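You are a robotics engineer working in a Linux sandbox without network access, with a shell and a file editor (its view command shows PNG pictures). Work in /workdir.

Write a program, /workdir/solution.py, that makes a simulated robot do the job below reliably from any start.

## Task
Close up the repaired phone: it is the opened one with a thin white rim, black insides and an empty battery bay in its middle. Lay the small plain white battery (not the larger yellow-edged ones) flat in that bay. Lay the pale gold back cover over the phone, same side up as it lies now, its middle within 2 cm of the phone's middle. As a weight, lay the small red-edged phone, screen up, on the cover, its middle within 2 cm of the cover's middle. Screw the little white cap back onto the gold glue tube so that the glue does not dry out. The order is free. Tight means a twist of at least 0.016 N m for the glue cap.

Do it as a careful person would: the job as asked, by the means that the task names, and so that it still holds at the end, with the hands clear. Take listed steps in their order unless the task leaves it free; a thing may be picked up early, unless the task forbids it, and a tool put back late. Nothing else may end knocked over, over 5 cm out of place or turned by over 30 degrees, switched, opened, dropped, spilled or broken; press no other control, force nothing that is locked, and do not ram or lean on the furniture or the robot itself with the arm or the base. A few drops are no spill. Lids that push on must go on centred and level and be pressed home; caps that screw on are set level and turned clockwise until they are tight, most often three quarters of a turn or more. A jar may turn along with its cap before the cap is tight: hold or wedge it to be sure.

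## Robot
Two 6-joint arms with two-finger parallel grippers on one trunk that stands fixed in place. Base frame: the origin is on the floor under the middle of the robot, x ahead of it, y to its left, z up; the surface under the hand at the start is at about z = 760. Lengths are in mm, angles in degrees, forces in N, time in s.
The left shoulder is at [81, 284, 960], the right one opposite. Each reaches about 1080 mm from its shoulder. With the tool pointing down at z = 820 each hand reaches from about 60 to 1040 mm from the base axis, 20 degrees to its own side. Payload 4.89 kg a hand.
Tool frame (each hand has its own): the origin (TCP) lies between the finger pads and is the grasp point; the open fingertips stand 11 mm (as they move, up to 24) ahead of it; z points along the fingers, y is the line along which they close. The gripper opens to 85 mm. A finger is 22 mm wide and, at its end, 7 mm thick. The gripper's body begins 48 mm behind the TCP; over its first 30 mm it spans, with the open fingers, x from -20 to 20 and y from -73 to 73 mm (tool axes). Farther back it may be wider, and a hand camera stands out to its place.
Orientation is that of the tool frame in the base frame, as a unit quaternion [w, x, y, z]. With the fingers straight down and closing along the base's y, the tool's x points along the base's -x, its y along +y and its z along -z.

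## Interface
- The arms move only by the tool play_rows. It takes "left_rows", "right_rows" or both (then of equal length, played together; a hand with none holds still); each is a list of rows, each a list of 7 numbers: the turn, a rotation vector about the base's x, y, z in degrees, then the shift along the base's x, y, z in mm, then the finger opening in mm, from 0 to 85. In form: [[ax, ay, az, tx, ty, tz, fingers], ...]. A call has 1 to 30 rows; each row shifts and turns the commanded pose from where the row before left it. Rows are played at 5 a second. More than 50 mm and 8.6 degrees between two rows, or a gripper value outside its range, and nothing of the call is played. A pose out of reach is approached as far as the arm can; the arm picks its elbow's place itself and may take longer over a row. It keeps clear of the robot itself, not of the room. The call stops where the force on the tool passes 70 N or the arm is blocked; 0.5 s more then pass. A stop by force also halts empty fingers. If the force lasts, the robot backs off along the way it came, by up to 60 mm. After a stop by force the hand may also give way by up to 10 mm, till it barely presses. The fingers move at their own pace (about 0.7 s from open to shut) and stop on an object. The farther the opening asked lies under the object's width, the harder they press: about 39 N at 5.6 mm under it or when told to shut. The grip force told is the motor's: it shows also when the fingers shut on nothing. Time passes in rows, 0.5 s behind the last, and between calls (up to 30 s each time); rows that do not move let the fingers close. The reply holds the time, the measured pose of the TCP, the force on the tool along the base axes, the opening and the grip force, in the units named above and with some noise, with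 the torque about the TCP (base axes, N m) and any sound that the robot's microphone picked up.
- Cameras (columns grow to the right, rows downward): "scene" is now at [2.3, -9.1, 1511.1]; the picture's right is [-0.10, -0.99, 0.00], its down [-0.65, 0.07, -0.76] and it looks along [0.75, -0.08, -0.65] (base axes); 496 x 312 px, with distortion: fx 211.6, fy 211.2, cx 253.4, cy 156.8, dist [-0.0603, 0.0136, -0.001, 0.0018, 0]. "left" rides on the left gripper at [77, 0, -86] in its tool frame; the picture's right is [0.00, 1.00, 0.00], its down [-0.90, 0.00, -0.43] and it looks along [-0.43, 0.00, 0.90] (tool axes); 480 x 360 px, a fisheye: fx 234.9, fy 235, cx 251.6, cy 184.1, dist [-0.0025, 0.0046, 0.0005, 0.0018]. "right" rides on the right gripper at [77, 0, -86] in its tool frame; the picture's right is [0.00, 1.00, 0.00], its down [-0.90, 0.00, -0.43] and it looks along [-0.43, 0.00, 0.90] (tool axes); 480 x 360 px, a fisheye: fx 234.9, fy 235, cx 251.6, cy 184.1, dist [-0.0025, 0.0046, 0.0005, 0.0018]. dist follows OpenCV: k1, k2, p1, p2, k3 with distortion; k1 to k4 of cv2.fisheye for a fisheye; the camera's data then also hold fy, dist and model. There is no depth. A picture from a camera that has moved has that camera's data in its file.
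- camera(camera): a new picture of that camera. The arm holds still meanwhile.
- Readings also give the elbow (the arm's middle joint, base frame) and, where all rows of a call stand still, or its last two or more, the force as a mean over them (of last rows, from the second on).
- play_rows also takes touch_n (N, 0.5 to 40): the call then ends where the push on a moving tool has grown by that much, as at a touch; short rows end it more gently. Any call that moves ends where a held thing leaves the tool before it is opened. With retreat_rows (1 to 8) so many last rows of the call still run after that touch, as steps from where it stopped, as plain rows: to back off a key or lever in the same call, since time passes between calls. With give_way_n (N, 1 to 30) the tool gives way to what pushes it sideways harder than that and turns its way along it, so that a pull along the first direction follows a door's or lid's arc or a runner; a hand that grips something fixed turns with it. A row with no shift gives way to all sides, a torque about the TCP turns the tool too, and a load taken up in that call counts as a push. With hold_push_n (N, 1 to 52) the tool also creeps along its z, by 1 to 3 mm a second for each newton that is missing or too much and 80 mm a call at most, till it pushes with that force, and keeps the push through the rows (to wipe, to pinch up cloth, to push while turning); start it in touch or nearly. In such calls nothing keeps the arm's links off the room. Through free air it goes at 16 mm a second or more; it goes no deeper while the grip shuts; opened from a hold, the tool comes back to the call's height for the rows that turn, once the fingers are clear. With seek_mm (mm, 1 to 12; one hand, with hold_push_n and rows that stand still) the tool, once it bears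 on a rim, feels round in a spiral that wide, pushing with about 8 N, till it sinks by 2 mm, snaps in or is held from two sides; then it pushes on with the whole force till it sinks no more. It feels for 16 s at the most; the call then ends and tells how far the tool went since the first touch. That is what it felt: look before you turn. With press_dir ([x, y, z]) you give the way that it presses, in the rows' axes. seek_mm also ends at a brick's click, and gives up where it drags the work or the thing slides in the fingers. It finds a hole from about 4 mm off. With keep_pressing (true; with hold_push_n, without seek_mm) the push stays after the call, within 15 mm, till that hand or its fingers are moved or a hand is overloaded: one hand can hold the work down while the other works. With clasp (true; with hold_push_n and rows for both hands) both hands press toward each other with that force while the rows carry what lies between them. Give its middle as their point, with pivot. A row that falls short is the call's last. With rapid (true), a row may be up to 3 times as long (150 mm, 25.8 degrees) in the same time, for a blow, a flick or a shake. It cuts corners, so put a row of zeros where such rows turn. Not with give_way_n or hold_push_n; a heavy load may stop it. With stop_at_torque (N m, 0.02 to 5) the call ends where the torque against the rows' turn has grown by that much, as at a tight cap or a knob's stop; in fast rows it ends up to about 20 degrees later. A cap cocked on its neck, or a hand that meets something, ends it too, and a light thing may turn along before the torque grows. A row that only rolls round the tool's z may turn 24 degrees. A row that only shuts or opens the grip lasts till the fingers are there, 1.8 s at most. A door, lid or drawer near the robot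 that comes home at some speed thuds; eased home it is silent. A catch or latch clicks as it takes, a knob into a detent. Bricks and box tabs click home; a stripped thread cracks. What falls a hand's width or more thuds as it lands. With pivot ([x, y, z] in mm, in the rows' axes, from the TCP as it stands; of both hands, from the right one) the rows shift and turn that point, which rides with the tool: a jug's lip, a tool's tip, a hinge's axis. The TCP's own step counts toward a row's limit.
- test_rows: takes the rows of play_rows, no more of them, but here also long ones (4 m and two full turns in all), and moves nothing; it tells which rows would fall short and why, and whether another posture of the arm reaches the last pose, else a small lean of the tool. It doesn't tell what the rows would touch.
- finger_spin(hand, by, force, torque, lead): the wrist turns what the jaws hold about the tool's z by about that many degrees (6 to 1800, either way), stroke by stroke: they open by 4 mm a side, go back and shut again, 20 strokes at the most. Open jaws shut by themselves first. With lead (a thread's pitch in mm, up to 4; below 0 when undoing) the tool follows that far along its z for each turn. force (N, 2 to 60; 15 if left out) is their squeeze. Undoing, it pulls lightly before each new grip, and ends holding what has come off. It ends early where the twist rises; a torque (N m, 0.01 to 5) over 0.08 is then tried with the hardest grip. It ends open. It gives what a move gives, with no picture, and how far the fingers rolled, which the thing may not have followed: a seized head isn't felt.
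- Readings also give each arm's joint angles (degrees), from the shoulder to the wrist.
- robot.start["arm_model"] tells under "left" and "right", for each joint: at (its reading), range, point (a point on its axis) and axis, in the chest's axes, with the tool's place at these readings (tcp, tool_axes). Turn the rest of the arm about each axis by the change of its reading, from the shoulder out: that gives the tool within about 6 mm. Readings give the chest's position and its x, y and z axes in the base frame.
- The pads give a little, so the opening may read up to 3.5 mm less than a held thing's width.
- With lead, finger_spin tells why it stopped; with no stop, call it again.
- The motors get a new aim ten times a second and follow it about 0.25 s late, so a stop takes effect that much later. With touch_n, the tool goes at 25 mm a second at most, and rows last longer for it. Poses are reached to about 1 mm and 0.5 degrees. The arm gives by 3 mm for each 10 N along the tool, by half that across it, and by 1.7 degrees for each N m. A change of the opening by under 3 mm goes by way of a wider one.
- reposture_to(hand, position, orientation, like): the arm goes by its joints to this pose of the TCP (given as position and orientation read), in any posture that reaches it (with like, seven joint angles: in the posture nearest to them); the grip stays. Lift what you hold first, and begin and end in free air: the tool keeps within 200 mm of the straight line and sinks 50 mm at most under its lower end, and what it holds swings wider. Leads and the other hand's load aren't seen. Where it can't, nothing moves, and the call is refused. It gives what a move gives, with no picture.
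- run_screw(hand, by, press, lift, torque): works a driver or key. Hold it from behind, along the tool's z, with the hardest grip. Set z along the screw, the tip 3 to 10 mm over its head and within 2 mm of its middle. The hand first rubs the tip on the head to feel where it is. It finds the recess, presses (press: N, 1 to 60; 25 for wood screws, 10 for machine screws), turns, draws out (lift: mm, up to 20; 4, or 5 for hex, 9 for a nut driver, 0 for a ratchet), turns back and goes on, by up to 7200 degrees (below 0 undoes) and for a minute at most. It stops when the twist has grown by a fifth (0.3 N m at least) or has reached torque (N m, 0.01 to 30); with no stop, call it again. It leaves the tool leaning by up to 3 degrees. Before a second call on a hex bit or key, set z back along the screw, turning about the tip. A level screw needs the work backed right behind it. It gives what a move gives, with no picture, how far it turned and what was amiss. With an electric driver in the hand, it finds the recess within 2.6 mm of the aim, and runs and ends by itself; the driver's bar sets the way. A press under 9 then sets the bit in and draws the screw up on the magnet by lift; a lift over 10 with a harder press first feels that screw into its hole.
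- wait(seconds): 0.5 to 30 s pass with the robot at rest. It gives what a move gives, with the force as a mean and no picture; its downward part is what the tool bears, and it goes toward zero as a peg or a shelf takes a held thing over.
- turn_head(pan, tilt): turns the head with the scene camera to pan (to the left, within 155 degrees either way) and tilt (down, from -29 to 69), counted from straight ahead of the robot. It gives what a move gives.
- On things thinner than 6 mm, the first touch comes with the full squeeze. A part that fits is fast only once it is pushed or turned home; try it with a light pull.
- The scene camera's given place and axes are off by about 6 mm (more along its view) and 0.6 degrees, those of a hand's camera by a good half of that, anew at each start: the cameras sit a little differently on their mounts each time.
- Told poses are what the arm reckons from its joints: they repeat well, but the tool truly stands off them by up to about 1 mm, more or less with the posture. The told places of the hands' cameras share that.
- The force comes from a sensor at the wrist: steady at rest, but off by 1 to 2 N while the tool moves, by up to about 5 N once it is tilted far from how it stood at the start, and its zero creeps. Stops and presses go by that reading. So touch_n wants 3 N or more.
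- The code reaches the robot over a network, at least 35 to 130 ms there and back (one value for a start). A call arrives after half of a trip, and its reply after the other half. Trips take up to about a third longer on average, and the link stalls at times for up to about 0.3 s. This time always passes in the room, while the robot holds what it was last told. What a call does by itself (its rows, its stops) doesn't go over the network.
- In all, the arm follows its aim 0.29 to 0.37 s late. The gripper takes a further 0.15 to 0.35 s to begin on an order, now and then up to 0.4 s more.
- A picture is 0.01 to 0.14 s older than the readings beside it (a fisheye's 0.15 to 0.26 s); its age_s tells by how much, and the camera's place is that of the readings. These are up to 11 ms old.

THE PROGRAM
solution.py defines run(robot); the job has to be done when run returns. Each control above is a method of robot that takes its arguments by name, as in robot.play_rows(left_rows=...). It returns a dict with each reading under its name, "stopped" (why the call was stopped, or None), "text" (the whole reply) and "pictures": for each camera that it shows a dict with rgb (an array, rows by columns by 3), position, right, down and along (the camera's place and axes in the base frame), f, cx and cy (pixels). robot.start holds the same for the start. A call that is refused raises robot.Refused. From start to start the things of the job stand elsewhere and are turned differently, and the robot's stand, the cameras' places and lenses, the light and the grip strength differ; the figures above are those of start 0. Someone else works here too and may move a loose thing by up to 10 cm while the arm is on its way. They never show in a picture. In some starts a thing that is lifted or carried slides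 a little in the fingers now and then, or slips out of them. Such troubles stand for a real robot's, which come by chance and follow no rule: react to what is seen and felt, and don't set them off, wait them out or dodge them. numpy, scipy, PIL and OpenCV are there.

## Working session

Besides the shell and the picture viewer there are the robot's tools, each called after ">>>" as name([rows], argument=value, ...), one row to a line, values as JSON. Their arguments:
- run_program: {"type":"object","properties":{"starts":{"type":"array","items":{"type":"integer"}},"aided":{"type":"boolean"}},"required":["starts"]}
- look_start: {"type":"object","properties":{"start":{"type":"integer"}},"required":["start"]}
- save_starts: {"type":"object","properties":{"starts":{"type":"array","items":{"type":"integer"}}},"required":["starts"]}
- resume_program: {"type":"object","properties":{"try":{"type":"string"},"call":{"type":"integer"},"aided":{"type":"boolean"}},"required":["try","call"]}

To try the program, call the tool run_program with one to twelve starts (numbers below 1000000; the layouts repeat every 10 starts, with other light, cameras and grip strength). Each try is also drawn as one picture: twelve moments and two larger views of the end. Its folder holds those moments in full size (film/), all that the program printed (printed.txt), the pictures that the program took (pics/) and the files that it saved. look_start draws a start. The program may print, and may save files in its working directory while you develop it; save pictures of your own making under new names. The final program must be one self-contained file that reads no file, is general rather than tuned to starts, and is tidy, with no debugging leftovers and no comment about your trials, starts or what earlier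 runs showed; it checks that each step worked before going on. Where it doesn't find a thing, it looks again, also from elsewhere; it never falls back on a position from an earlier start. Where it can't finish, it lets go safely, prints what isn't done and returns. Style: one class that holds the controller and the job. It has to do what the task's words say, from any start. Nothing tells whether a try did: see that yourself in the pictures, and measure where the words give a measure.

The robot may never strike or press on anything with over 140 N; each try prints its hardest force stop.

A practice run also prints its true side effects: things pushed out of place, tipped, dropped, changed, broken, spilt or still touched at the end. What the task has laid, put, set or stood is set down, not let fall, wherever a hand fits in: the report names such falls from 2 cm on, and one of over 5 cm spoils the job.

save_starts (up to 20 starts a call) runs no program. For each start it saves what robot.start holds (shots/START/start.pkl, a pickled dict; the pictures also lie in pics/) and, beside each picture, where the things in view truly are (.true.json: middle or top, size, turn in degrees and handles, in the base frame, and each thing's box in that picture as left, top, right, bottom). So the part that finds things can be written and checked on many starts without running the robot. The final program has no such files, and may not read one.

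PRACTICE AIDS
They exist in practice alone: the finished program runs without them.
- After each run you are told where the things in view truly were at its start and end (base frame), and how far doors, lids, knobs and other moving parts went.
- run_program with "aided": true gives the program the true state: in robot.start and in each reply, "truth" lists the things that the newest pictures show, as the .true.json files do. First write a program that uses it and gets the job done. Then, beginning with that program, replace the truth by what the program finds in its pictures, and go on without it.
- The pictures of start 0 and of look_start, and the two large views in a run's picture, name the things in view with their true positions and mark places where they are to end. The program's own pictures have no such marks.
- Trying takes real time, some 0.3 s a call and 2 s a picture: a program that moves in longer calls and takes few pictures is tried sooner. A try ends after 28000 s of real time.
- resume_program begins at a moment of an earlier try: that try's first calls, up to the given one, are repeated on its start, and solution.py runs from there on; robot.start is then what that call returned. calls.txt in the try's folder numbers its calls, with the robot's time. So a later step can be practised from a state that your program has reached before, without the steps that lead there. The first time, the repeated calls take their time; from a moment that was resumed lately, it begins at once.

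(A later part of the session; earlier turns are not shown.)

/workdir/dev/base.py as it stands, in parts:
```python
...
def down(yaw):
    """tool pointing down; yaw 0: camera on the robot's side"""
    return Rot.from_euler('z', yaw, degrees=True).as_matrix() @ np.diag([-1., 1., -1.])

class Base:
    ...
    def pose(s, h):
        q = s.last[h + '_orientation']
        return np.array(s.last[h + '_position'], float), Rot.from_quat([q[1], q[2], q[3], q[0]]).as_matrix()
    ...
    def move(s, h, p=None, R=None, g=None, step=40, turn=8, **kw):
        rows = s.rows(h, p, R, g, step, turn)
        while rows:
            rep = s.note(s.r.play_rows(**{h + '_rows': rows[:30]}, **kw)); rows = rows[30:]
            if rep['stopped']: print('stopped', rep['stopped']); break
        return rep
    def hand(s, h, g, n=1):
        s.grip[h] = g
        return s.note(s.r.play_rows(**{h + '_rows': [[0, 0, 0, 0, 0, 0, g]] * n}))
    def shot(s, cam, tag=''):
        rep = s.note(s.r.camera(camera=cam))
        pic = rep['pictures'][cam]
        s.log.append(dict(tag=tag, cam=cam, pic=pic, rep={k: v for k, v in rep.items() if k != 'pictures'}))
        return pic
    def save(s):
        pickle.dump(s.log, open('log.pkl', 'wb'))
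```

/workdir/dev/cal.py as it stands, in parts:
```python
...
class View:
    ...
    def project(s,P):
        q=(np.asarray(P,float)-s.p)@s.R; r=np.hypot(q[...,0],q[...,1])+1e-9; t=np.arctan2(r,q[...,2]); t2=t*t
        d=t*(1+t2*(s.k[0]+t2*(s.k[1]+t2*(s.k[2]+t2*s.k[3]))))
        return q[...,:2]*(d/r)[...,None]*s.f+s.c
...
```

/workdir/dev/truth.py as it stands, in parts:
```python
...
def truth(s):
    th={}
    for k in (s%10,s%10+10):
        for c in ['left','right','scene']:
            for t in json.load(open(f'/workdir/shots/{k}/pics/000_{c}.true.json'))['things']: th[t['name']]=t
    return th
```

```bash
cd /workdir
cat dev/base.py > solution.py; cat >> solution.py <<'E'

def tip(g): return 24 - 57 + np.sqrt(57**2 - (g/2 - 6)**2)

def run(robot):
    b = Base(robot); T = b.truth
    def c(n): return np.array(T[n].get('centre', T[n].get('top')), float)
    def look(h,n):
        old=T[n]; b.shot(h, n); return T[n]
    def inhand(h,n):
        t=look(h,n); p,R=b.pose(h); return np.r_[R.T@(c(n)-p), t['tilt'], b.last[h+'_opening']]
    def watch(h,n,ref,tag,rep):
        v=inhand(h,n)
        if np.abs(v-ref)[:3].max()>1.6 or abs(v[4]-ref[4])>0.5 or rep['stopped']:
            print('  EVENT',tag,n,b.last['t'],np.round(ref,1),np.round(v,1),T[n]['centre'],T[n]['yaw'],b.last[h+'_position'],rep['stopped'],[l for l in rep['text'].split('\n') if not l.startswith(('left','right','chest','head','t:'))])
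        return v
    def pick(h,n, du, w, lift, pre, dyaw=0, sq=8):
        for k in range(4):
            c0=c(n); yaw = T[n]['yaw'] + 90+dyaw; yaw=(yaw+180)%360-180
            if n=='glue cap': yaw=0
            p = c(n) + du*np.array([np.cos(np.radians(yaw)), np.sin(np.radians(yaw)), 0])
            z=T[n]['foot_top_z'][0]
            b.move(h, [p[0],p[1],850], down(yaw/2), g=pre); b.move(h, [p[0],p[1],850], down(yaw), g=pre); look(h,n)
            if np.linalg.norm(c(n)-c0)>2: print('  MOVED on way',n,c0,T[n],b.last['t']); continue
            b.move(h, [p[0],p[1],z+lift+tip(w)], down(yaw),step=15); b.move(h, [p[0],p[1],z+lift+tip(w)], down(yaw)); look(h,n)
            if np.linalg.norm(c(n)-c0)>2: print('  MOVED in descent',n,c0,T[n],b.last['t']); b.move(h, [p[0],p[1],850]); continue
            b.hand(h, w-sq); ref=inhand(h,n)
            rep=b.move(h, [p[0],p[1],760+tip(w)+40], down(yaw), step=10); ref=watch(h,n,ref,'lift',rep)
            if ref[4]>w-2.5 and np.linalg.norm(ref[:3])<35: return ref
            b.hand(h,pre); b.move(h, [p[0],p[1],850]); look(h,n); print('   lies',T[n])
    def carry(n,p,z,w,lift,du,pre):
        h='left'
        for k in range(3):
            ref=pick(h,n,du,w,lift,pre)
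            rep=b.move(h, [p[0],p[1],760+40+tip(w)], down(0), step=25); ref=watch(h,n,ref,'carry',rep)
            if not(ref[4]>w-2.5 and np.linalg.norm(ref[:3])<35):
                b.hand(h,pre); b.move(h, b.pose(h)[0]+[0,0,50]); look(h,n); print('   lies',T[n]); continue
            b.move(h, [p[0],p[1],z+lift+tip(w)-5], down(0), step=2, touch_n=3); watch(h,n,ref,'set',dict(stopped=None,text=''))
            b.hand(h, w+8); b.move(h, [p[0]+20,p[1],860], down(0), step=25); return
    import io,builtins
    b.move('right', [560,-400,1020], down(0))
    carry('spare battery', c('battery bay'), 776, 58, 1.0,-2.4,74)
    carry('back cover', c('opened phone'), 780, 73, 1.0,0,85)
    carry('phone', c('opened phone')-[4,0,0], 781, 62, 4.5,-4,78)
    rc=pick('left','glue cap',0,10,7,36,sq=3)
    rep=b.move('left',[520,200,850],down(0)); rc=watch('left','glue cap',rc,'carry',rep)
    p0=c('glue tube')
    rt=pick('right','glue tube',-12+24,22.3,2,45,dyaw=180,sq=5.3); P,R0=b.pose('right')
    rep=b.move('right',[600,-130,840],down(-20)); rt=watch('right','glue tube',rt,'carry',rep)
    R=down(-20)@Rot.from_euler('y',90,degrees=True).as_matrix()
    rep=b.move('right',[580,-130,860],R,turn=6); rt=watch('right','glue tube',rt,'turn',rep)
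    rep=b.move('left',[562,-124,960],down(0)); rc=watch('left','glue cap',rc,'carry',rep)
    b.move('left',[520,200,950],down(0))
    rep=b.move('right',[600,-130,840],down(-20)); rt=watch('right','glue tube',rt,'turn',rep)
    rep=b.move('right',P,R0); rt=watch('right','glue tube',rt,'carry',rep)
    b.save()
E
sed -i "s/if rep\['stopped'\]: print('stopped', rep\['stopped'\]); break/if rep['stopped']: break/" solution.py dev/base.py
```

```text
(no output)
```

>>> run_program(starts=[20,21,22,23,24,25,26,27,28,29], aided=true)

```text
start 20: the program crashed; ended at 76 s after 71 calls; force stops 0; side effects: none; picture: runs/010_start20/film.png
truly, at the start (base frame, mm): spare battery middle [585.0, 361.0, 762.0], turned 72.0 degrees; battery bay top [855.0, 226.0, 776.0], turned -90.0 degrees; back cover middle [721.0, 244.0, 763.0], turned -90.0 degrees; opened phone middle [874.0, 227.0, 776.0], turned -90.0 degrees; phone middle [545.0, -22.0, 765.0], turned -90.0 degrees; glue tube middle [719.0, -3.0, 769.0], turned -45.0 degrees; glue cap middle [720.0, -130.0, 771.0], turned -90.0 degrees; screwdriver middle [849.0, 325.0, 775.0], turned -155.0 degrees; speaker module middle [811.0, 227.0, 778.0], turned -90.0 degrees; screw dish middle [715.0, -475.0, 767.0], turned -90.0 degrees; backless phone middle [978.0, 401.0, 783.0], turned -87.0 degrees; long phone frame middle [977.0, 399.0, 775.0], turned -85.0 degrees; wallet flap middle [939.0, -205.0, 773.0], turned to 0.0 degrees (shut 178.0, open 0.0); opening strip middle [880.0, 69.0, 772.0], turned -85.0 degrees; bit wallet middle [945.0, -102.0, 778.0], turned -93.0 degrees
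truly, at the end (base frame, mm): spare battery middle [749.0, 242.0, 766.0], turned -64.0 degrees; battery bay top [845.0, 244.0, 776.0], turned -89.0 degrees; back cover middle [724.0, 236.0, 763.0], turned -89.0 degrees; opened phone middle [864.0, 245.0, 776.0], turned -89.0 degrees; phone middle [545.0, -22.0, 765.0], turned -90.0 degrees; glue tube middle [719.0, -3.0, 769.0], turned -45.0 degrees; speaker module middle [801.0, 244.0, 779.0], turned -89.0 degrees; board cover middle [909.0, 246.0, 779.0], turned -89.0 degrees; screwdriver middle [853.0, 331.0, 779.0], turned -152.0 degrees; tweezer leg middle [889.0, 117.0, 776.0], turned to -0.0 degrees (shut 0.0, open 3.0); tweezers middle [898.0, 118.0, 772.0], turned -106.0 degrees; nylon spudger middle [981.0, 260.0, 774.0], turned -127.0 degrees; case opener middle [986.0, 244.0, 776.0], turned -129.0 degrees; pointed spudger middle [930.0, 97.0, 775.0], turned -81.0 degrees; swivel cap middle [828.0, 385.0, 785.0], turned to 0.1 degrees (shut 0.0, open 360.0); opening strip middle [880.0, 69.0, 772.0], turned -85.0 degrees
truly, parts that move: wallet flap turns from 178 (shut) to 0 (open) degrees: 0 at the start, 0 to 0 on the way, 0 at the end; temperature dial turns from 0 (shut) to 120 (open) degrees: 0 at the start, 0 to 0 on the way, 0 at the end; warming plate switch turns from -12 (shut) to 12 (open) degrees: -12 at the start, -12 to -12 on the way, -12 at the end; tweezer leg turns from 0 (shut) to 3 (open) degrees: -0 at the start, -0 to -0 on the way, -0 at the end; swivel cap turns from 0 (shut) to 360 (open) degrees: 0 at the start, 0 to 0.1 on the way, 0.1 at the end
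stopped in row 20 (left hand): the held thing left the tool; the commanded pose is now the measured one']
   lies {'name': 'spare battery', 'centre': [775.0, 252.0, 775.0], 'size': [58.0, 69.0, 4.0], 'yaw': -59.0, 'tilt': 15, 'foot_top_z': [761.0, 788.0]}
  MOVED in descent spare battery [775. 252. 775.] {'name': 'spare battery', 'centre': [768.0, 257.0, 774.0], 'size': [58.0, 69.0, 4.0], 'yaw': -57.0, 'tilt': 15, 'foot_top_z': [761.0, 788.0]} 44.0
  MOVED in descent spare battery [765. 256. 774.] {'name': 'spare battery', 'centre': [745.0, 250.0, 766.0], 'size': [58.0, 69.0, 4.0], 'yaw': -64.0, 'tilt': 4, 'foot_top_z': [761.0, 771.0]} 51.0
  EVENT lift spare battery 60.4 [-1.3 -3.  20.   6.  51.2] [-1.9 -4.6 23.3  4.  50. ] [746.0, 246.0, 766.0] -64.0 [742.4, 249.2, 789.3] stopped in row 3 (left hand): the held thing left the tool; the commanded pose is now the measured one ['stopped in row 3 (left hand): the held thing left the tool; the commanded pose is now the measured one']
   lies {'name': 'spare battery', 'centre': [746.0, 246.0, 766.0], 'size': [58.0, 69.0, 4.0], 'yaw': -64.0, 'tilt': 4, 'foot_top_z': [761.0, 771.0]}
  EVENT lift spare battery 71.0 [-2.9 -3.7 20.   6.  51.2] [-4.  -4.3 25.   4.  50. ] [749.0, 242.0, 766.0] -64.0 [743.4, 244.0, 791.0] stopped in row 3 (left hand): the held thing left the tool; the commanded pose is now the measured one ['stopped in row 3 (left hand): the held thing left the tool; the commanded pose is now the measured one']
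   lies {'name': 'spare battery', 'centre': [749.0, 242.0, 766.0], 'size': [58.0, 69.0, 4.0], 'yaw': -64.0, 'tilt': 4, 'foot_top_z': [761.0, 771.0]}
Traceback (most recent call last):
  File "solution.py", line 83, in run
    carry('spare battery', c('battery bay'), 776, 58, 1.0,-2.4,74)
    ~~~~~^^^^^^^^^^^^^^^^^^^^^^^^^^^^^^^^^^^^^^^^^^^^^^^^^^^^^^^^^
  File "solution.py", line 76, in carry
    rep=b.move(h, [p[0],p[1],760+40+tip(w)], down(0), step=25); ref=watch(h,n,ref,'carry',rep)
                                                                    ~~~~~^^^^^^^^^^^^^^^^^^^^^
  File "solution.py", line 55, in watch
    if np.abs(v-ref)[:3].max()>1.6 or abs(v[4]-ref[4])>0.5 or rep['stopped']:
              ~^~~~
TypeError: unsupported operand type(s) for -: 'float' and 'NoneType'

start 21: the program ran to its end; ended at 155 s after 127 calls; force stops 0; side effects: glue tube is still touched; glue tube/cap is still touched; picture: runs/010_start21/film.png
truly, at the start (base frame, mm): spare battery middle [600.0, 332.0, 762.0], turned 108.0 degrees; battery bay top [855.0, 126.0, 776.0], turned -90.0 degrees; back cover middle [493.0, 68.0, 763.0], turned -90.0 degrees; opened phone middle [874.0, 127.0, 776.0], turned -90.0 degrees; phone middle [586.0, -61.0, 765.0], turned -90.0 degrees; glue tube middle [719.0, -103.0, 769.0], turned -45.0 degrees; glue cap middle [720.0, -230.0, 771.0], turned -90.0 degrees; opening strip middle [879.0, -31.0, 772.0], turned -85.0 degrees; bit wallet middle [945.0, -202.0, 778.0], turned -93.0 degrees; wallet flap middle [939.0, -305.0, 773.0], turned to 0.0 degrees (shut 178.0, open 0.0); screwdriver middle [849.0, 225.0, 775.0], turned -155.0 degrees; speaker module middle [811.0, 127.0, 778.0], turned -90.0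 degrees; screw dish middle [715.0, -575.0, 767.0], turned -90.0 degrees
truly, at the end (base frame, mm): battery bay top [855.0, 126.0, 776.0], turned -90.0 degrees; back cover middle [874.0, 126.0, 783.0], turned -90.0 degrees; opened phone middle [874.0, 127.0, 776.0], turned -90.0 degrees; phone middle [874.0, 127.0, 786.0], turned -90.0 degrees; glue tube middle [717.0, -105.0, 805.0], turned -46.0 degrees; glue cap middle [522.0, 200.0, 930.0], turned -87.0 degrees; opening strip middle [879.0, -31.0, 772.0], turned -85.0 degrees; flat bit middle [920.0, -130.0, 776.0], turned -93.0 degrees; star bit middle [919.0, -145.0, 776.0], turned -93.0 degrees; cross bit middle [921.0, -138.0, 776.0], turned -93.0 degrees; cross bit middle [918.0, -159.0, 776.0], turned -93.0 degrees; flat bit middle [920.0, -152.0, 776.0], turned -93.0 degrees; star bit middle [918.0, -166.0, 776.0], turned -93.0 degrees; flat bit middle [914.0, -204.0, 776.0], turned -93.0 degrees; cross bit middle [915.0, -212.0, 776.0], turned -93.0 degrees; star bit middle [913.0, -219.0, 776.0], turned -93.0 degrees
truly, parts that move: wallet flap turns from 178 (shut) to 0 (open) degrees: 0 at the start, 0 to 0 on the way, 0 at the end; temperature dial turns from 0 (shut) to 120 (open) degrees: 0 at the start, 0 to 0 on the way, 0 at the end; swivel cap turns from 0 (shut) to 360 (open) degrees: 0 at the start, 0 to 0 on the way, 0 at the end; tweezer leg turns from 0 (shut) to 3 (open) degrees: -0 at the start, -0 to -0 on the way, -0 at the end; power key slides from 0 (shut) to 1 (open) mm: -0 at the start, -0 to -0 on the way, -0 at the end
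  EVENT carry spare battery 20.0 [-3.3 -0.4 17.8  0.  58. ] [ 7.5  8.2 38.3  0.  49.9] [837.0, 144.0, 781.0] -104.0 [843.8, 135.0, 819.3] stopped in row 21 (left hand): the held thing left the tool; the commanded pose is now the measured one ['stopped in row 21 (left hand): the held thing left the tool; the commanded pose is now the measured one']
   lies {'name': 'spare battery', 'centre': [837.0, 144.0, 781.0], 'size': [58.0, 69.0, 4.0], 'yaw': -104.0, 'tilt': 0, 'foot_top_z': [779.0, 784.0]}
  EVENT carry back cover 52.1 [-0.3  0.2 13.3  1.  72.8] [16.8  2.1 53.5  0.  63.2] [700.0, 104.0, 763.0] -89.0 [716.6, 101.9, 816.6] stopped in row 12 (left hand): the held thing left the tool; the commanded pose is now the measured one ['stopped in row 12 (left hand): the held thing left the tool; the commanded pose is now the measured one']
   lies {'name': 'back cover', 'centre': [700.0, 104.0, 763.0], 'size': [73.0, 140.0, 6.0], 'yaw': -89.0, 'tilt': 0, 'foot_top_z': [760.0, 766.0]}
  EVENT carry back cover 65.8 [-0.5  0.2 14.   0.  72.8] [18.3  3.6 54.3  0.  63.2] [729.0, 113.0, 763.0] -88.0 [747.4, 109.6, 817.3] stopped in row 4 (left hand): the held thing left the tool; the commanded pose is now the measured one ['stopped in row 4 (left hand): the held thing left the tool; the commanded pose is now the measured one']
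   lies {'name': 'back cover', 'centre': [729.0, 113.0, 763.0], 'size': [73.0, 140.0, 6.0], 'yaw': -88.0, 'tilt': 0, 'foot_top_z': [760.0, 766.0]}
  EVENT set back cover 82.6 [-0.6 -0.7 12.8  1.  73.3] [ 0.5 -0.5 17.   0.  72.8] [874.0, 126.0, 783.0] -90.0 [874.5, 126.5, 800.0] None ['']
  EVENT turn glue tube 142.0 [12.5  0.7 17.1 90.  24.7] [10.5 -0.1 17.6  4.  23.7] [564.0, -124.0, 870.0] 69.0 [580.6, -130.0, 859.5] None []
  EVENT carry glue cap 144.8 [-1.4 -0.4 18.2  1.  10.9] [-1.6 -0.1 20.   2.  10.4] [563.0, -124.0, 940.0] -88.0 [561.5, -123.9, 960.0] None []

start 22: the program crashed; ended at 106 s after 103 calls; force stops 0; side effects: none; picture: runs/010_start22/film.png
truly, at the start (base frame, mm): spare battery middle [516.0, 179.0, 762.0], turned 9.0 degrees; battery bay top [905.0, 126.0, 776.0], turned -90.0 degrees; back cover middle [654.0, 228.0, 763.0], turned -90.0 degrees; opened phone middle [924.0, 127.0, 776.0], turned -90.0 degrees; phone middle [515.0, -4.0, 765.0], turned -90.0 degrees; glue tube middle [769.0, -103.0, 769.0], turned -45.0 degrees; glue cap middle [770.0, -230.0, 771.0], turned -90.0 degrees; screwdriver middle [899.0, 225.0, 775.0], turned -155.0 degrees; speaker module middle [861.0, 127.0, 778.0], turned -90.0 degrees; backless phone middle [1028.0, 300.0, 783.0], turned -87.0 degrees; long phone frame middle [1027.0, 299.0, 775.0], turned -85.0 degrees; board cover middle [968.0, 127.0, 778.0], turned -90.0 degrees; nylon spudger middle [1029.0, 256.0, 774.0], turned -87.0 degrees; pry stick middle [1039.0, 232.0, 773.0], turned -94.0 degrees; steel spudger middle [1043.0, 245.0, 773.0], turned -90.0 degrees; screw dish middle [765.0, -575.0, 767.0], turned -90.0 degrees
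truly, at the end (base frame, mm): battery bay top [905.0, 126.0, 776.0], turned -90.0 degrees; back cover middle [925.0, 127.0, 783.0], turned -90.0 degrees; opened phone middle [924.0, 127.0, 776.0], turned -90.0 degrees; phone middle [924.0, 126.0, 786.0], turned -90.0 degrees; glue tube middle [769.0, -103.0, 769.0], turned -45.0 degrees; glue cap middle [770.0, -230.0, 771.0], turned -90.0 degrees; screw dish middle [765.0, -575.0, 767.0], turned -90.0 degrees; screwdriver middle [899.0, 225.0, 775.0], turned -155.0 degrees
truly, parts that move: swivel cap turns from 0 (shut) to 360 (open) degrees: 0 at the start, 0 to 0 on the way, 0 at the end; tweezer leg turns from 0 (shut) to 3 (open) degrees: -0 at the start, -0 to -0 on the way, -0 at the end; wallet flap turns from 178 (shut) to 0 (open) degrees: 0 at the start, 0 to 0 on the way, 0 at the end; power key slides from 0 (shut) to 1 (open) mm: -0 at the start, -0 to -0 on the way, -0 at the end
  EVENT lift glue cap 72.0 [  49.3 -120.8   63.8    0.     6.3] [  44.3 -112.7   63.4    0.     6.3] [770.0, -230.0, 771.0] -90.0 [812.7, -116.2, 833.6] None []
   lies {'name': 'glue cap', 'centre': [770.0, -230.0, 771.0], 'size': [12.0, 12.0, 21.0], 'yaw': -90.0, 'tilt': 0, 'foot_top_z': [760.0, 781.0]}
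  EVENT lift glue cap 81.4 [ 24.4 -78.   58.2   0.    7.1] [ 22.6 -74.   58.    0.    7.1] [770.0, -230.0, 771.0] -90.0 [790.6, -154.6, 827.9] None []
   lies {'name': 'glue cap', 'centre': [770.0, -230.0, 771.0], 'size': [12.0, 12.0, 21.0], 'yaw': -90.0, 'tilt': 0, 'foot_top_z': [760.0, 781.0]}
   lies {'name': 'glue cap', 'centre': [770.0, -230.0, 771.0], 'size': [12.0, 12.0, 21.0], 'yaw': -90.0, 'tilt': 0, 'foot_top_z': [760.0, 781.0]}
  EVENT lift glue cap 100.0 [  4.3 -44.2  54.2   0.    6.7] [  3.5 -42.4  54.2   0.    6.7] [770.0, -230.0, 771.0] -90.0 [771.0, -185.7, 823.7] None []
   lies {'name': 'glue cap', 'centre': [770.0, -230.0, 771.0], 'size': [12.0, 12.0, 21.0], 'yaw': -90.0, 'tilt': 0, 'foot_top_z': [760.0, 781.0]}
Traceback (most recent call last):
  File "solution.py", line 87, in run
    rep=b.move('left',[520,200,850],down(0)); rc=watch('left','glue cap',rc,'carry',rep)
                                                 ~~~~~^^^^^^^^^^^^^^^^^^^^^^^^^^^^^^^^^^
  File "solution.py", line 55, in watch
    if np.abs(v-ref)[:3].max()>1.6 or abs(v[4]-ref[4])>0.5 or rep['stopped']:
              ~^~~~
TypeError: unsupported operand type(s) for -: 'float' and 'NoneType'

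start 23: the program ran to its end; ended at 117 s after 95 calls; force stops 0; side effects: glue tube is still touched; glue tube/cap is still touched; picture: runs/010_start23/film.png
truly, at the start (base frame, mm): spare battery middle [429.0, 331.0, 762.0], turned -144.0 degrees; battery bay top [805.0, 126.0, 776.0], turned -90.0 degrees; back cover middle [483.0, 57.0, 763.0], turned -90.0 degrees; opened phone middle [824.0, 127.0, 776.0], turned -90.0 degrees; phone middle [553.0, -157.0, 765.0], turned -90.0 degrees; glue tube middle [669.0, -103.0, 769.0], turned -45.0 degrees; glue cap middle [670.0, -230.0, 771.0], turned -90.0 degrees; screwdriver middle [799.0, 225.0, 775.0], turned -155.0 degrees; speaker module middle [761.0, 127.0, 778.0], turned -90.0 degrees; wallet flap middle [889.0, -305.0, 773.0], turned to 0.0 degrees (shut 178.0, open 0.0); bit wallet middle [895.0, -202.0, 778.0], turned -93.0 degrees; opening strip middle [829.0, -31.0, 772.0], turned -85.0 degrees; screw dish middle [665.0, -575.0, 767.0], turned -90.0 degrees; board cover middle [868.0, 127.0, 778.0], turned -90.0 degrees; backless phone middle [928.0, 301.0, 783.0], turned -87.0 degrees; long phone frame middle [927.0, 299.0, 775.0], turned -85.0 degrees
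truly, at the end (base frame, mm): battery bay top [805.0, 126.0, 776.0], turned -90.0 degrees; back cover middle [824.0, 127.0, 783.0], turned -90.0 degrees; opened phone middle [824.0, 127.0, 776.0], turned -90.0 degrees; phone middle [824.0, 127.0, 786.0], turned -90.0 degrees; glue tube middle [668.0, -104.0, 806.0], turned -46.0 degrees; glue cap middle [521.0, 199.0, 931.0], turned -90.0 degrees; opening strip middle [829.0, -31.0, 772.0], turned -85.0 degrees; flat bit middle [870.0, -130.0, 776.0], turned -93.0 degrees; star bit middle [869.0, -145.0, 776.0], turned -93.0 degrees; cross bit middle [871.0, -138.0, 776.0], turned -93.0 degrees; cross bit middle [868.0, -159.0, 776.0], turned -93.0 degrees; flat bit middle [870.0, -152.0, 776.0], turned -93.0 degrees; star bit middle [868.0, -166.0, 776.0], turned -93.0 degrees; tweezer leg middle [839.0, 17.0, 776.0], turned to -0.0 degrees (shut 0.0, open 3.0); flat bit middle [864.0, -204.0, 776.0], turned -93.0 degrees; cross bit middle [865.0, -212.0, 776.0], turned -93.0 degrees
truly, parts that move: wallet flap turns from 178 (shut) to 0 (open) degrees: 0 at the start, 0 to 0 on the way, 0 at the end; temperature dial turns from 0 (shut) to 120 (open) degrees: 0 at the start, 0 to 0 on the way, 0 at the end; warming plate switch turns from -12 (shut) to 12 (open) degrees: -12 at the start, -12 to -12 on the way, -12 at the end; tweezer leg turns from 0 (shut) to 3 (open) degrees: -0 at the start, -0 to -0 on the way, -0 at the end; swivel cap turns from 0 (shut) to 360 (open) degrees: 0 at the start, 0 to 0 on the way, 0 at the end; power key slides from 0 (shut) to 1 (open) mm: -0 at the start, -0 to -0 on the way, -0 at the end
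  EVENT lift spare battery 10.7 [-1.9 -0.3 22.1  0.  50.9] [-2.4  0.6 54.2  0.  50.4] [429.0, 331.0, 762.0] -144.0 [427.0, 332.8, 816.2] None []
   lies {'name': 'spare battery', 'centre': [429.0, 331.0, 762.0], 'size': [58.0, 69.0, 4.0], 'yaw': -144.0, 'tilt': 0, 'foot_top_z': [760.0, 764.0]}
  EVENT carry glue tube 116.6 [11.2  0.5 17.3 89.  24.5] [10.7  0.4 17.4 87.  23.5] [668.0, -104.0, 806.0] -46.0 [660.2, -111.3, 823.4] None []

start 24: the program ran to its end; ended at 104 s after 82 calls; force stops 0; side effects: glue tube is still touched; glue tube/cap is still touched; picture: runs/010_start24/film.png
truly, at the start (base frame, mm): spare battery middle [614.0, 154.0, 762.0], turned 70.0 degrees; battery bay top [805.0, 126.0, 776.0], turned -90.0 degrees; back cover middle [427.0, 101.0, 763.0], turned -90.0 degrees; opened phone middle [824.0, 127.0, 776.0], turned -90.0 degrees; phone middle [615.0, 62.0, 765.0], turned -90.0 degrees; glue tube middle [669.0, -103.0, 769.0], turned -45.0 degrees; screwdriver middle [799.0, 225.0, 775.0], turned -155.0 degrees; glue cap middle [670.0, -230.0, 771.0], turned -90.0 degrees; speaker module middle [761.0, 127.0, 778.0], turned -90.0 degrees; board cover middle [868.0, 127.0, 778.0], turned -90.0 degrees; backless phone middle [928.0, 301.0, 783.0], turned -87.0 degrees; long phone frame middle [927.0, 299.0, 775.0], turned -85.0 degrees; nylon spudger middle [929.0, 256.0, 774.0], turned -87.0 degrees; pry stick middle [939.0, 232.0, 773.0], turned -94.0 degrees; pry lever middle [943.0, 218.0, 774.0], turned -97.0 degrees; steel spudger middle [943.0, 245.0, 773.0], turned -90.0 degrees
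truly, at the end (base frame, mm): battery bay top [805.0, 126.0, 776.0], turned -90.0 degrees; back cover middle [824.0, 127.0, 783.0], turned -90.0 degrees; opened phone middle [824.0, 127.0, 776.0], turned -90.0 degrees; phone middle [824.0, 127.0, 786.0], turned -90.0 degrees; glue tube middle [668.0, -103.0, 808.0], turned -46.0 degrees; glue cap middle [521.0, 200.0, 930.0], turned -90.0 degrees; opening strip middle [829.0, -31.0, 772.0], turned -85.0 degrees; flat bit middle [870.0, -130.0, 776.0], turned -93.0 degrees; star bit middle [869.0, -145.0, 776.0], turned -93.0 degrees; cross bit middle [871.0, -138.0, 776.0], turned -93.0 degrees; cross bit middle [868.0, -159.0, 776.0], turned -93.0 degrees; flat bit middle [870.0, -152.0, 776.0], turned -93.0 degrees; star bit middle [868.0, -166.0, 776.0], turned -93.0 degrees; tweezer leg middle [839.0, 17.0, 776.0], turned to -0.0 degrees (shut 0.0, open 3.0); flat bit middle [864.0, -204.0, 776.0], turned -93.0 degrees; cross bit middle [865.0, -212.0, 776.0], turned -93.0 degrees
truly, parts that move: tweezer leg turns from 0 (shut) to 3 (open) degrees: -0 at the start, -0 to -0 on the way, -0 at the end; swivel cap turns from 0 (shut) to 360 (open) degrees: 0 at the start, 0 to 0 on the way, 0 at the end; temperature dial turns from 0 (shut) to 120 (open) degrees: 0 at the start, 0 to 0 on the way, 0 at the end; wallet flap turns from 178 (shut) to 0 (open) degrees: 0 at the start, 0 to 0 on the way, 0 at the end; warming plate switch turns from -12 (shut) to 12 (open) degrees: -12 at the start, -12 to -12 on the way, -12 at the end; power key slides from 0 (shut) to 1 (open) mm: -0 at the start, -0 to -0 on the way, -0 at the end

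start 25: the program ran to its end; ended at 105 s after 82 calls; force stops 0; side effects: glue tube is still touched; glue tube/cap is still touched; picture: runs/010_start25/film.png
truly, at the start (base frame, mm): spare battery middle [469.0, 317.0, 762.0], turned -44.0 degrees; battery bay top [855.0, 226.0, 776.0], turned -90.0 degrees; back cover middle [639.0, 106.0, 763.0], turned -90.0 degrees; opened phone middle [874.0, 227.0, 776.0], turned -90.0 degrees; phone middle [512.0, -36.0, 765.0], turned -90.0 degrees; glue tube middle [719.0, -3.0, 769.0], turned -45.0 degrees; glue cap middle [720.0, -130.0, 771.0], turned -90.0 degrees; screwdriver middle [849.0, 325.0, 775.0], turned -155.0 degrees; speaker module middle [811.0, 227.0, 778.0], turned -90.0 degrees; board cover middle [918.0, 227.0, 778.0], turned -90.0 degrees; backless phone middle [978.0, 401.0, 783.0], turned -87.0 degrees; long phone frame middle [977.0, 399.0, 775.0], turned -85.0 degrees; nylon spudger middle [979.0, 356.0, 774.0], turned -87.0 degrees; pry lever middle [993.0, 318.0, 774.0], turned -97.0 degrees; tweezer leg middle [889.0, 117.0, 776.0], turned to -0.0 degrees (shut 0.0, open 3.0); wallet flap middle [939.0, -205.0, 773.0], turned to 0.0 degrees (shut 178.0, open 0.0)
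truly, at the end (base frame, mm): battery bay top [855.0, 226.0, 776.0], turned -90.0 degrees; back cover middle [875.0, 227.0, 783.0], turned -90.0 degrees; opened phone middle [874.0, 227.0, 776.0], turned -90.0 degrees; phone middle [875.0, 228.0, 786.0], turned -90.0 degrees; glue tube middle [719.0, -4.0, 805.0], turned -45.0 degrees; glue cap middle [520.0, 200.0, 930.0], turned -90.0 degrees; opening strip middle [880.0, 69.0, 772.0], turned -85.0 degrees; flat bit middle [920.0, -30.0, 776.0], turned -93.0 degrees; star bit middle [919.0, -45.0, 776.0], turned -93.0 degrees; cross bit middle [921.0, -38.0, 776.0], turned -93.0 degrees; cross bit middle [918.0, -59.0, 776.0], turned -93.0 degrees; flat bit middle [920.0, -52.0, 776.0], turned -93.0 degrees; star bit middle [918.0, -66.0, 776.0], turned -93.0 degrees; tweezer leg middle [889.0, 117.0, 776.0], turned to -0.0 degrees (shut 0.0, open 3.0); flat bit middle [914.0, -104.0, 776.0], turned -93.0 degrees; cross bit middle [915.0, -112.0, 776.0], turned -93.0 degrees
truly, parts that move: tweezer leg turns from 0 (shut) to 3 (open) degrees: -0 at the start, -0 to -0 on the way, -0 at the end; wallet flap turns from 178 (shut) to 0 (open) degrees: 0 at the start, 0 to 0 on the way, 0 at the end; temperature dial turns from 0 (shut) to 120 (open) degrees: 0 at the start, 0 to 0 on the way, 0 at the end; warming plate switch turns from -12 (shut) to 12 (open) degrees: -12 at the start, -12 to -12 on the way, -12 at the end; swivel cap turns from 0 (shut) to 360 (open) degrees: 0 at the start, 0 to 0 on the way, 0 at the end; power key slides from 0 (shut) to 1 (open) mm: -0 at the start, -0 to -0 on the way, -0 at the end

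start 26: the program ran to its end; ended at 104 s after 82 calls; force stops 0; side effects: glue tube is still touched; glue tube/cap is still touched; glue tube does not stay where it was left; picture: runs/010_start26/film.png
truly, at the start (base frame, mm): spare battery middle [516.0, 356.0, 762.0], turned 9.0 degrees; battery bay top [855.0, 126.0, 776.0], turned -90.0 degrees; back cover middle [657.0, -4.0, 763.0], turned -90.0 degrees; opened phone middle [874.0, 127.0, 776.0], turned -90.0 degrees; phone middle [558.0, 75.0, 765.0], turned -90.0 degrees; glue tube middle [719.0, -103.0, 769.0], turned -45.0 degrees; glue cap middle [720.0, -230.0, 771.0], turned -90.0 degrees; screwdriver middle [849.0, 225.0, 775.0], turned -155.0 degrees; speaker module middle [811.0, 127.0, 778.0], turned -90.0 degrees; backless phone middle [978.0, 301.0, 783.0], turned -87.0 degrees; wallet flap middle [939.0, -305.0, 773.0], turned to 0.0 degrees (shut 178.0, open 0.0); long phone frame middle [977.0, 299.0, 775.0], turned -85.0 degrees; board cover middle [918.0, 127.0, 778.0], turned -90.0 degrees; bit wallet middle [945.0, -202.0, 778.0], turned -93.0 degrees; nylon spudger middle [979.0, 256.0, 774.0], turned -87.0 degrees; pry stick middle [989.0, 232.0, 773.0], turned -94.0 degrees
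truly, at the end (base frame, mm): battery bay top [855.0, 126.0, 776.0], turned -90.0 degrees; back cover middle [874.0, 126.0, 783.0], turned -91.0 degrees; opened phone middle [874.0, 127.0, 776.0], turned -90.0 degrees; phone middle [875.0, 127.0, 786.0], turned -90.0 degrees; glue tube middle [720.0, -103.0, 807.0], turned -46.0 degrees; glue cap middle [521.0, 201.0, 931.0], turned -90.0 degrees; opening strip middle [879.0, -31.0, 772.0], turned -85.0 degrees; flat bit middle [920.0, -130.0, 776.0], turned -93.0 degrees; star bit middle [919.0, -145.0, 776.0], turned -93.0 degrees; cross bit middle [921.0, -138.0, 776.0], turned -93.0 degrees; cross bit middle [918.0, -159.0, 776.0], turned -93.0 degrees; flat bit middle [920.0, -152.0, 776.0], turned -93.0 degrees; star bit middle [918.0, -166.0, 776.0], turned -93.0 degrees; flat bit middle [914.0, -204.0, 776.0], turned -93.0 degrees; cross bit middle [915.0, -212.0, 776.0], turned -93.0 degrees; star bit middle [913.0, -219.0, 776.0], turned -93.0 degrees
truly, parts that move: wallet flap turns from 178 (shut) to 0 (open) degrees: 0 at the start, 0 to 0 on the way, 0 at the end; temperature dial turns from 0 (shut) to 120 (open) degrees: 0 at the start, 0 to 0 on the way, 0 at the end; tweezer leg turns from 0 (shut) to 3 (open) degrees: -0 at the start, -0 to -0 on the way, -0 at the end; swivel cap turns from 0 (shut) to 360 (open) degrees: 0 at the start, 0 to 0 on the way, 0 at the end; power key slides from 0 (shut) to 1 (open) mm: -0 at the start, -0 to -0 on the way, -0 at the end

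start 27: the program ran to its end; ended at 115 s after 89 calls; force stops 0; side effects: glue tube is still touched; glue tube/cap is still touched; picture: runs/010_start27/film.png
truly, at the start (base frame, mm): spare battery middle [589.0, 187.0, 762.0], turned -32.0 degrees; battery bay top [855.0, 176.0, 776.0], turned -90.0 degrees; back cover middle [563.0, 45.0, 763.0], turned -90.0 degrees; opened phone middle [874.0, 177.0, 776.0], turned -90.0 degrees; phone middle [602.0, -47.0, 765.0], turned -90.0 degrees; glue tube middle [719.0, -53.0, 769.0], turned -45.0 degrees; glue cap middle [720.0, -180.0, 771.0], turned -90.0 degrees; wallet flap middle [939.0, -255.0, 773.0], turned to 0.0 degrees (shut 178.0, open 0.0); screw dish middle [715.0, -525.0, 767.0], turned -90.0 degrees; bit wallet middle [945.0, -152.0, 778.0], turned -93.0 degrees; speaker module middle [811.0, 177.0, 778.0], turned -90.0 degrees; screwdriver middle [849.0, 275.0, 775.0], turned -155.0 degrees; opening strip middle [879.0, 19.0, 772.0], turned -85.0 degrees; temperature dial middle [813.0, -628.0, 790.0], turned to 0.0 degrees (shut 0.0, open 120.0); board cover middle [918.0, 177.0, 778.0], turned -90.0 degrees; tweezer leg middle [889.0, 67.0, 776.0], turned to -0.0 degrees (shut 0.0, open 3.0)
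truly, at the end (base frame, mm): battery bay top [855.0, 176.0, 776.0], turned -90.0 degrees; back cover middle [874.0, 176.0, 783.0], turned -90.0 degrees; opened phone middle [874.0, 177.0, 776.0], turned -90.0 degrees; phone middle [873.0, 177.0, 786.0], turned -90.0 degrees; glue tube middle [719.0, -52.0, 807.0], turned -45.0 degrees; glue cap middle [520.0, 200.0, 932.0], turned -90.0 degrees; opening strip middle [879.0, 19.0, 772.0], turned -85.0 degrees; flat bit middle [920.0, -80.0, 776.0], turned -93.0 degrees; star bit middle [919.0, -95.0, 776.0], turned -93.0 degrees; cross bit middle [921.0, -88.0, 776.0], turned -93.0 degrees; cross bit middle [918.0, -109.0, 776.0], turned -93.0 degrees; flat bit middle [920.0, -102.0, 776.0], turned -93.0 degrees; star bit middle [918.0, -116.0, 776.0], turned -93.0 degrees; tweezer leg middle [889.0, 67.0, 776.0], turned to -0.0 degrees (shut 0.0, open 3.0); tweezers middle [898.0, 68.0, 772.0], turned -106.0 degrees; flat bit middle [914.0, -154.0, 776.0], turned -93.0 degrees
truly, parts that move: wallet flap turns from 178 (shut) to 0 (open) degrees: 0 at the start, 0 to 0 on the way, 0 at the end; temperature dial turns from 0 (shut) to 120 (open) degrees: 0 at the start, 0 to 0 on the way, 0 at the end; tweezer leg turns from 0 (shut) to 3 (open) degrees: -0 at the start, -0 to -0 on the way, -0 at the end; warming plate switch turns from -12 (shut) to 12 (open) degrees: -12 at the start, -12 to -12 on the way, -12 at the end; swivel cap turns from 0 (shut) to 360 (open) degrees: 0 at the start, 0 to 0 on the way, 0 at the end; power key slides from 0 (shut) to 1 (open) mm: -0 at the start, -0 to -0 on the way, -0 at the end
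  MOVED in descent spare battery [589. 187. 762.] {'name': 'spare battery', 'centre': [565.0, 240.0, 762.0], 'size': [58.0, 69.0, 4.0], 'yaw': -33.0, 'tilt': 0, 'foot_top_z': [760.0, 764.0]} 8.1

start 28: the program ran to its end; ended at 104 s after 82 calls; force stops 0; side effects: glue tube is still touched; glue tube/cap is still touched; picture: runs/010_start28/film.png
truly, at the start (base frame, mm): spare battery middle [514.0, 352.0, 762.0], turned 34.0 degrees; battery bay top [805.0, 126.0, 776.0], turned -90.0 degrees; back cover middle [529.0, -122.0, 763.0], turned -90.0 degrees; opened phone middle [824.0, 127.0, 776.0], turned -90.0 degrees; phone middle [424.0, 80.0, 765.0], turned -90.0 degrees; glue tube middle [669.0, -103.0, 769.0], turned -45.0 degrees; screwdriver middle [799.0, 225.0, 775.0], turned -155.0 degrees; glue cap middle [670.0, -230.0, 771.0], turned -90.0 degrees; speaker module middle [761.0, 127.0, 778.0], turned -90.0 degrees; backless phone middle [928.0, 301.0, 783.0], turned -87.0 degrees; long phone frame middle [927.0, 299.0, 775.0], turned -85.0 degrees; board cover middle [868.0, 127.0, 778.0], turned -90.0 degrees; nylon spudger middle [929.0, 256.0, 774.0], turned -87.0 degrees; pry stick middle [939.0, 232.0, 773.0], turned -94.0 degrees; pry lever middle [943.0, 218.0, 774.0], turned -97.0 degrees; steel spudger middle [943.0, 245.0, 773.0], turned -90.0 degrees
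truly, at the end (base frame, mm): battery bay top [805.0, 126.0, 776.0], turned -90.0 degrees; back cover middle [825.0, 127.0, 783.0], turned -90.0 degrees; opened phone middle [824.0, 127.0, 776.0], turned -90.0 degrees; phone middle [825.0, 127.0, 786.0], turned -90.0 degrees; glue tube middle [668.0, -104.0, 806.0], turned -46.0 degrees; glue cap middle [521.0, 200.0, 931.0], turned -90.0 degrees; opening strip middle [829.0, -31.0, 772.0], turned -85.0 degrees; flat bit middle [870.0, -130.0, 776.0], turned -93.0 degrees; star bit middle [869.0, -145.0, 776.0], turned -93.0 degrees; cross bit middle [871.0, -138.0, 776.0], turned -93.0 degrees; cross bit middle [868.0, -159.0, 776.0], turned -93.0 degrees; flat bit middle [870.0, -152.0, 776.0], turned -93.0 degrees; star bit middle [868.0, -166.0, 776.0], turned -93.0 degrees; tweezer leg middle [839.0, 17.0, 776.0], turned to -0.0 degrees (shut 0.0, open 3.0); flat bit middle [864.0, -204.0, 776.0], turned -93.0 degrees; cross bit middle [865.0, -212.0, 776.0], turned -93.0 degrees
truly, parts that move: temperature dial turns from 0 (shut) to 120 (open) degrees: 0 at the start, 0 to 0 on the way, 0 at the end; wallet flap turns from 178 (shut) to 0 (open) degrees: 0 at the start, 0 to 0 on the way, 0 at the end; swivel cap turns from 0 (shut) to 360 (open) degrees: 0 at the start, 0 to 0 on the way, 0 at the end; tweezer leg turns from 0 (shut) to 3 (open) degrees: -0 at the start, -0 to -0 on the way, -0 at the end; power key slides from 0 (shut) to 1 (open) mm: -0 at the start, -0 to -0 on the way, -0 at the end; warming plate switch turns from -12 (shut) to 12 (open) degrees: -12 at the start, -12 to -12 on the way, -12 at the end
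  EVENT turn glue tube 92.4 [10.3 -0.2 16.1 90.  24.9] [10.5  0.5 16.6  1.  24.3] [564.0, -123.0, 871.0] 69.0 [579.4, -129.2, 860.6] None []

start 29: the program ran to its end; ended at 107 s after 82 calls; force stops 0; side effects: glue tube was pushed out of place; glue tube/cap is still touched; picture: runs/010_start29/film.png
truly, at the start (base frame, mm): spare battery middle [776.0, 436.0, 762.0], turned -22.0 degrees; battery bay top [905.0, 226.0, 776.0], turned -90.0 degrees; back cover middle [538.0, 233.0, 763.0], turned -90.0 degrees; opened phone middle [924.0, 227.0, 776.0], turned -90.0 degrees; phone middle [635.0, -39.0, 765.0], turned -90.0 degrees; glue tube middle [769.0, -3.0, 769.0], turned -45.0 degrees; glue cap middle [770.0, -130.0, 771.0], turned -90.0 degrees; screwdriver middle [899.0, 325.0, 775.0], turned -155.0 degrees; speaker module middle [861.0, 227.0, 778.0], turned -90.0 degrees
truly, at the end (base frame, mm): battery bay top [905.0, 226.0, 776.0], turned -90.0 degrees; back cover middle [925.0, 226.0, 783.0], turned -90.0 degrees; opened phone middle [924.0, 227.0, 776.0], turned -90.0 degrees; phone middle [925.0, 226.0, 786.0], turned -90.0 degrees; glue tube middle [767.0, 21.0, 765.0], turned 67.0 degrees; glue cap middle [519.0, 200.0, 930.0], turned -90.0 degrees; opening strip middle [930.0, 69.0, 772.0], turned -85.0 degrees; flat bit middle [970.0, -30.0, 776.0], turned -93.0 degrees; star bit middle [969.0, -45.0, 776.0], turned -93.0 degrees; cross bit middle [971.0, -38.0, 776.0], turned -93.0 degrees; cross bit middle [968.0, -59.0, 776.0], turned -93.0 degrees; flat bit middle [970.0, -52.0, 776.0], turned -93.0 degrees; star bit middle [968.0, -66.0, 776.0], turned -93.0 degrees; tweezer leg middle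 [939.0, 117.0, 776.0], turned to -0.0 degrees (shut 0.0, open 3.0); tweezers middle [948.0, 118.0, 772.0], turned -106.0 degrees; flat bit middle [964.0, -104.0, 776.0], turned -93.0 degrees
truly, parts that move: temperature dial turns from 0 (shut) to 120 (open) degrees: 0 at the start, 0 to 0 on the way, 0 at the end; warming plate switch turns from -12 (shut) to 12 (open) degrees: -12 at the start, -12 to -12 on the way, -12 at the end; swivel cap turns from 0 (shut) to 360 (open) degrees: 0 at the start, 0 to 0 on the way, 0 at the end; tweezer leg turns from 0 (shut) to 3 (open) degrees: -0 at the start, -0 to -0 on the way, -0 at the end; wallet flap turns from 178 (shut) to 0 (open) degrees: 0 at the start, 0 to 0 on the way, 0 at the end; power key slides from 0 (shut) to 1 (open) mm: -0 at the start, -0 to -0 on the way, -0 at the end
  EVENT carry glue tube 107.1 [11.9 -0.5 17.5 90.  24.8] [ 28.7 -16.7  59.3  82.   16.8] [767.0, 21.0, 765.0] 67.0 [759.3, -11.2, 824.4] stopped in row 15 (right hand): the held thing left the tool; the commanded pose is now the measured one ['stopped in row 15 (right hand): the held thing left the tool; the commanded pose is now the measured one']
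```

```bash
cd /workdir
cat > dev/col.py <<'E'
import sys; sys.path.insert(0,'dev')
from cal import *; from truth import truth
np.set_printoptions(precision=2,suppress=True,linewidth=200)
C=pickle.load(open('dev/cal.pkl','rb'))
Z={'bat':('spare battery',764,(-28,20,-24,24)),'strip':('spare battery',764,(26.5,28,-15,24)),'cover':('back cover',761,(25,50,-25,25)),'paper':('back cover',761,(-30,15,-25,25)),'bar':('back cover',761,(-57,-54,-17,17)),
'screen':('phone',770,(-40,45,-24,24)),'board':('opened phone',779,(20,34,-25,25)),'bay':('opened phone',776,(-25,10,0,25)),'hex':('opened phone',779,(41,49,-4,4)),'mat':('opened phone',772,(-60,60,-60,-42)),
'gold':('glue tube',772,(-28,-25,-7,7)),'blue':('glue tube',765,(-35,-32,-9,9)),'crimp':('glue tube',762,(-42,-39,-10,10)),'label':('glue tube',777,(-15,15,-6,6)),'captop':('glue cap',781,(-2,2,-2,2))}
res={k:[] for k in Z}
for s in range(10):
    log=pickle.load(open(f'runs/004_start{s}/log.pkl','rb')); T=truth(s)
    for l in log:
        v=View(l['pic'],C[s,l['cam']])
        for k,(n,z,(u0,u1,v0,v1)) in Z.items():
            t=T[n]; a=np.radians(t['yaw']+90); U,V=np.meshgrid(np.linspace(u0,u1,7),np.linspace(v0,v1,7))
            P=np.stack([t['centre'][0]+U*np.cos(a)-V*np.sin(a),t['centre'][1]+U*np.sin(a)+V*np.cos(a),0*U+z+C[s,l['cam']][6]],-1)
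            uv=v.project(P).astype(np.float32)
            if uv[...,1].max()>200 or uv.min()<5 or uv[...,0].max()>475 or np.linalg.norm(uv-v.c,axis=-1).max()>200: continue
            c=np.median(cv2.remap(v.rgb,uv[...,0],uv[...,1],1).reshape(-1,3),0); res[k].append(c)
def lab(c):
    c=np.array(c,float); s=c.sum(-1)+30; return np.stack([c.mean(-1),100*(c[...,0]-c[...,1])/s*3,100*(c[...,1]-c[...,2])/s*3],-1)
for k,v in res.items():
    L=lab(v); print(k.ljust(7),len(v),np.median(v,0),'L',np.percentile(L[:,0],[2,50,98]).round(),'a',np.percentile(L[:,1],[2,50,98]).round(),'b',np.percentile(L[:,2],[2,50,98]).round())
for n,c in (('cloth',(235,70,85)),('clothsh',(150,35,45)),('leaf',(90,125,35)),('petal',(245,200,40)),('pale',(240,230,160)),('purple',(35,20,35))): print(n,lab(c).round())
E
python3 dev/col.py; sed -n 1,12p runs/010_start23/calls.txt; python3 - <<'E'
import pickle
log=pickle.load(open('/workdir/runs/010_start23/log.pkl','rb'))
for l in log[:4]: r=l['rep']; print(r['t'],r['left_position'],r['left_orientation'],r['left_joint angles'],r['left_opening'])
E
```

```text
bat     35 [233. 224. 229.] L [157. 229. 254.] a [-2.  2.  8.] b [-4.  0.  4.]
strip   54 [220.  173.5  89. ] L [ 97. 162. 237.] a [ 4. 29. 58.] b [ 8. 51. 88.]
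cover   50 [235.  217.  192.5] L [120. 217. 245.] a [ 0. 10. 17.] b [ 5. 10. 15.]
paper   44 [214.5 198.  192. ] L [120. 201. 246.] a [ 1.  8. 13.] b [-2.  3. 10.]
bar     62 [72.5 62.  52. ] L [ 30.  63. 112.] a [ 4. 12. 23.] b [ 0. 10. 19.]
screen  36 [56.5 50.5 46. ] L [ 30.  51. 117.] a [ 1.  8. 20.] b [-2.  8. 17.]
board   16 [41.5 41.5 41. ] L [27. 42. 71.] a [-3.  3.  7.] b [-8. -2.  9.]
bay     29 [77. 77. 80.] L [ 32.  79. 247.] a [-3.  3.  9.] b [-11.  -3.   9.]
hex     8 [132.  119.5  97. ] L [ 88. 116. 207.] a [ 6. 11. 14.] b [10. 14. 21.]
mat     6 [211.  211.5 216.5] L [175. 213. 245.] a [-5.  1.  2.] b [-3. -0.  2.]
gold    42 [204.  162.5  89. ] L [ 68. 154. 235.] a [ 3. 28. 46.] b [10. 39. 62.]
blue    41 [70. 66. 82.] L [ 38.  73. 147.] a [-7.  0. 17.] b [-36. -19.   3.]
crimp   40 [184.  185.5 198. ] L [113. 190. 246.] a [-4.  1.  9.] b [-11.  -5.   3.]
label   41 [164. 155. 128.] L [110. 151. 207.] a [ 1.  9. 18.] b [11. 16. 22.]
captop  26 [246.  240.5 240. ] L [180. 243. 254.] a [-3.  3.  8.] b [-1.  0.  5.]
cloth [130. 118. -11.]
clothsh [ 77. 133. -12.]
leaf [ 83. -38.  96.]
petal [162.  26.  93.]
pale [210.   5.  32.]
purple [ 30.  38. -38.]
1 1.5 s play_rows
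2 3.2 s play_rows
3 4.7 s play_rows
4 4.8 s camera
5 6.5 s play_rows
6 7.4 s play_rows
7 7.5 s camera
8 9.1 s play_rows
9 9.2 s camera
10 10.7 s play_rows
11 10.8 s camera
12 12.1 s play_rowsTraceback (most recent call last):
  File "<stdin>", line 3, in <module>
KeyError: 't'
```

```bash
cd /workdir; python3 - <<'E'
import pickle
log=pickle.load(open('/workdir/runs/010_start23/log.pkl','rb'))
print(log[0]['rep'].keys())
for l in log[:4]: r=l['rep']; print(l['pic']['position'],l['pic']['right'],r.get('left_position'),r.get('left_joint angles'))
log=pickle.load(open('/workdir/runs/005_start0/log.pkl','rb'))
print(log[0]['rep'].keys())
E
sed -n 1,12p dev/base.py | head -3; grep -n "def shot" -A6 solution.py
```

```text
dict_keys(['stopped', 'text', 'taken', 'truth'])
[382.8 394.1 936. ] [0.8084 0.5885 0.003 ] None None
[383.  395.  865.9] [0.8078 0.5895 0.0028] None None
[384.  395.  869.1] [ 0.808   0.5892 -0.0061] None None
[381.7 395.  900.6] [0.8079 0.5894 0.0015] None None
dict_keys(['stopped', 'text', 'taken', 'truth'])
import numpy as np, cv2, pickle, json
from scipy.spatial.transform import Rotation as Rot

36:    def shot(s, cam, tag=''):
37-        rep = s.note(s.r.camera(camera=cam))
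38-        pic = rep['pictures'][cam]
39-        s.log.append(dict(tag=tag, cam=cam, pic=pic, rep={k: v for k, v in rep.items() if k != 'pictures'}))
40-        return pic
41-    def save(s):
42-        pickle.dump(s.log, open('log.pkl', 'wb'))
```

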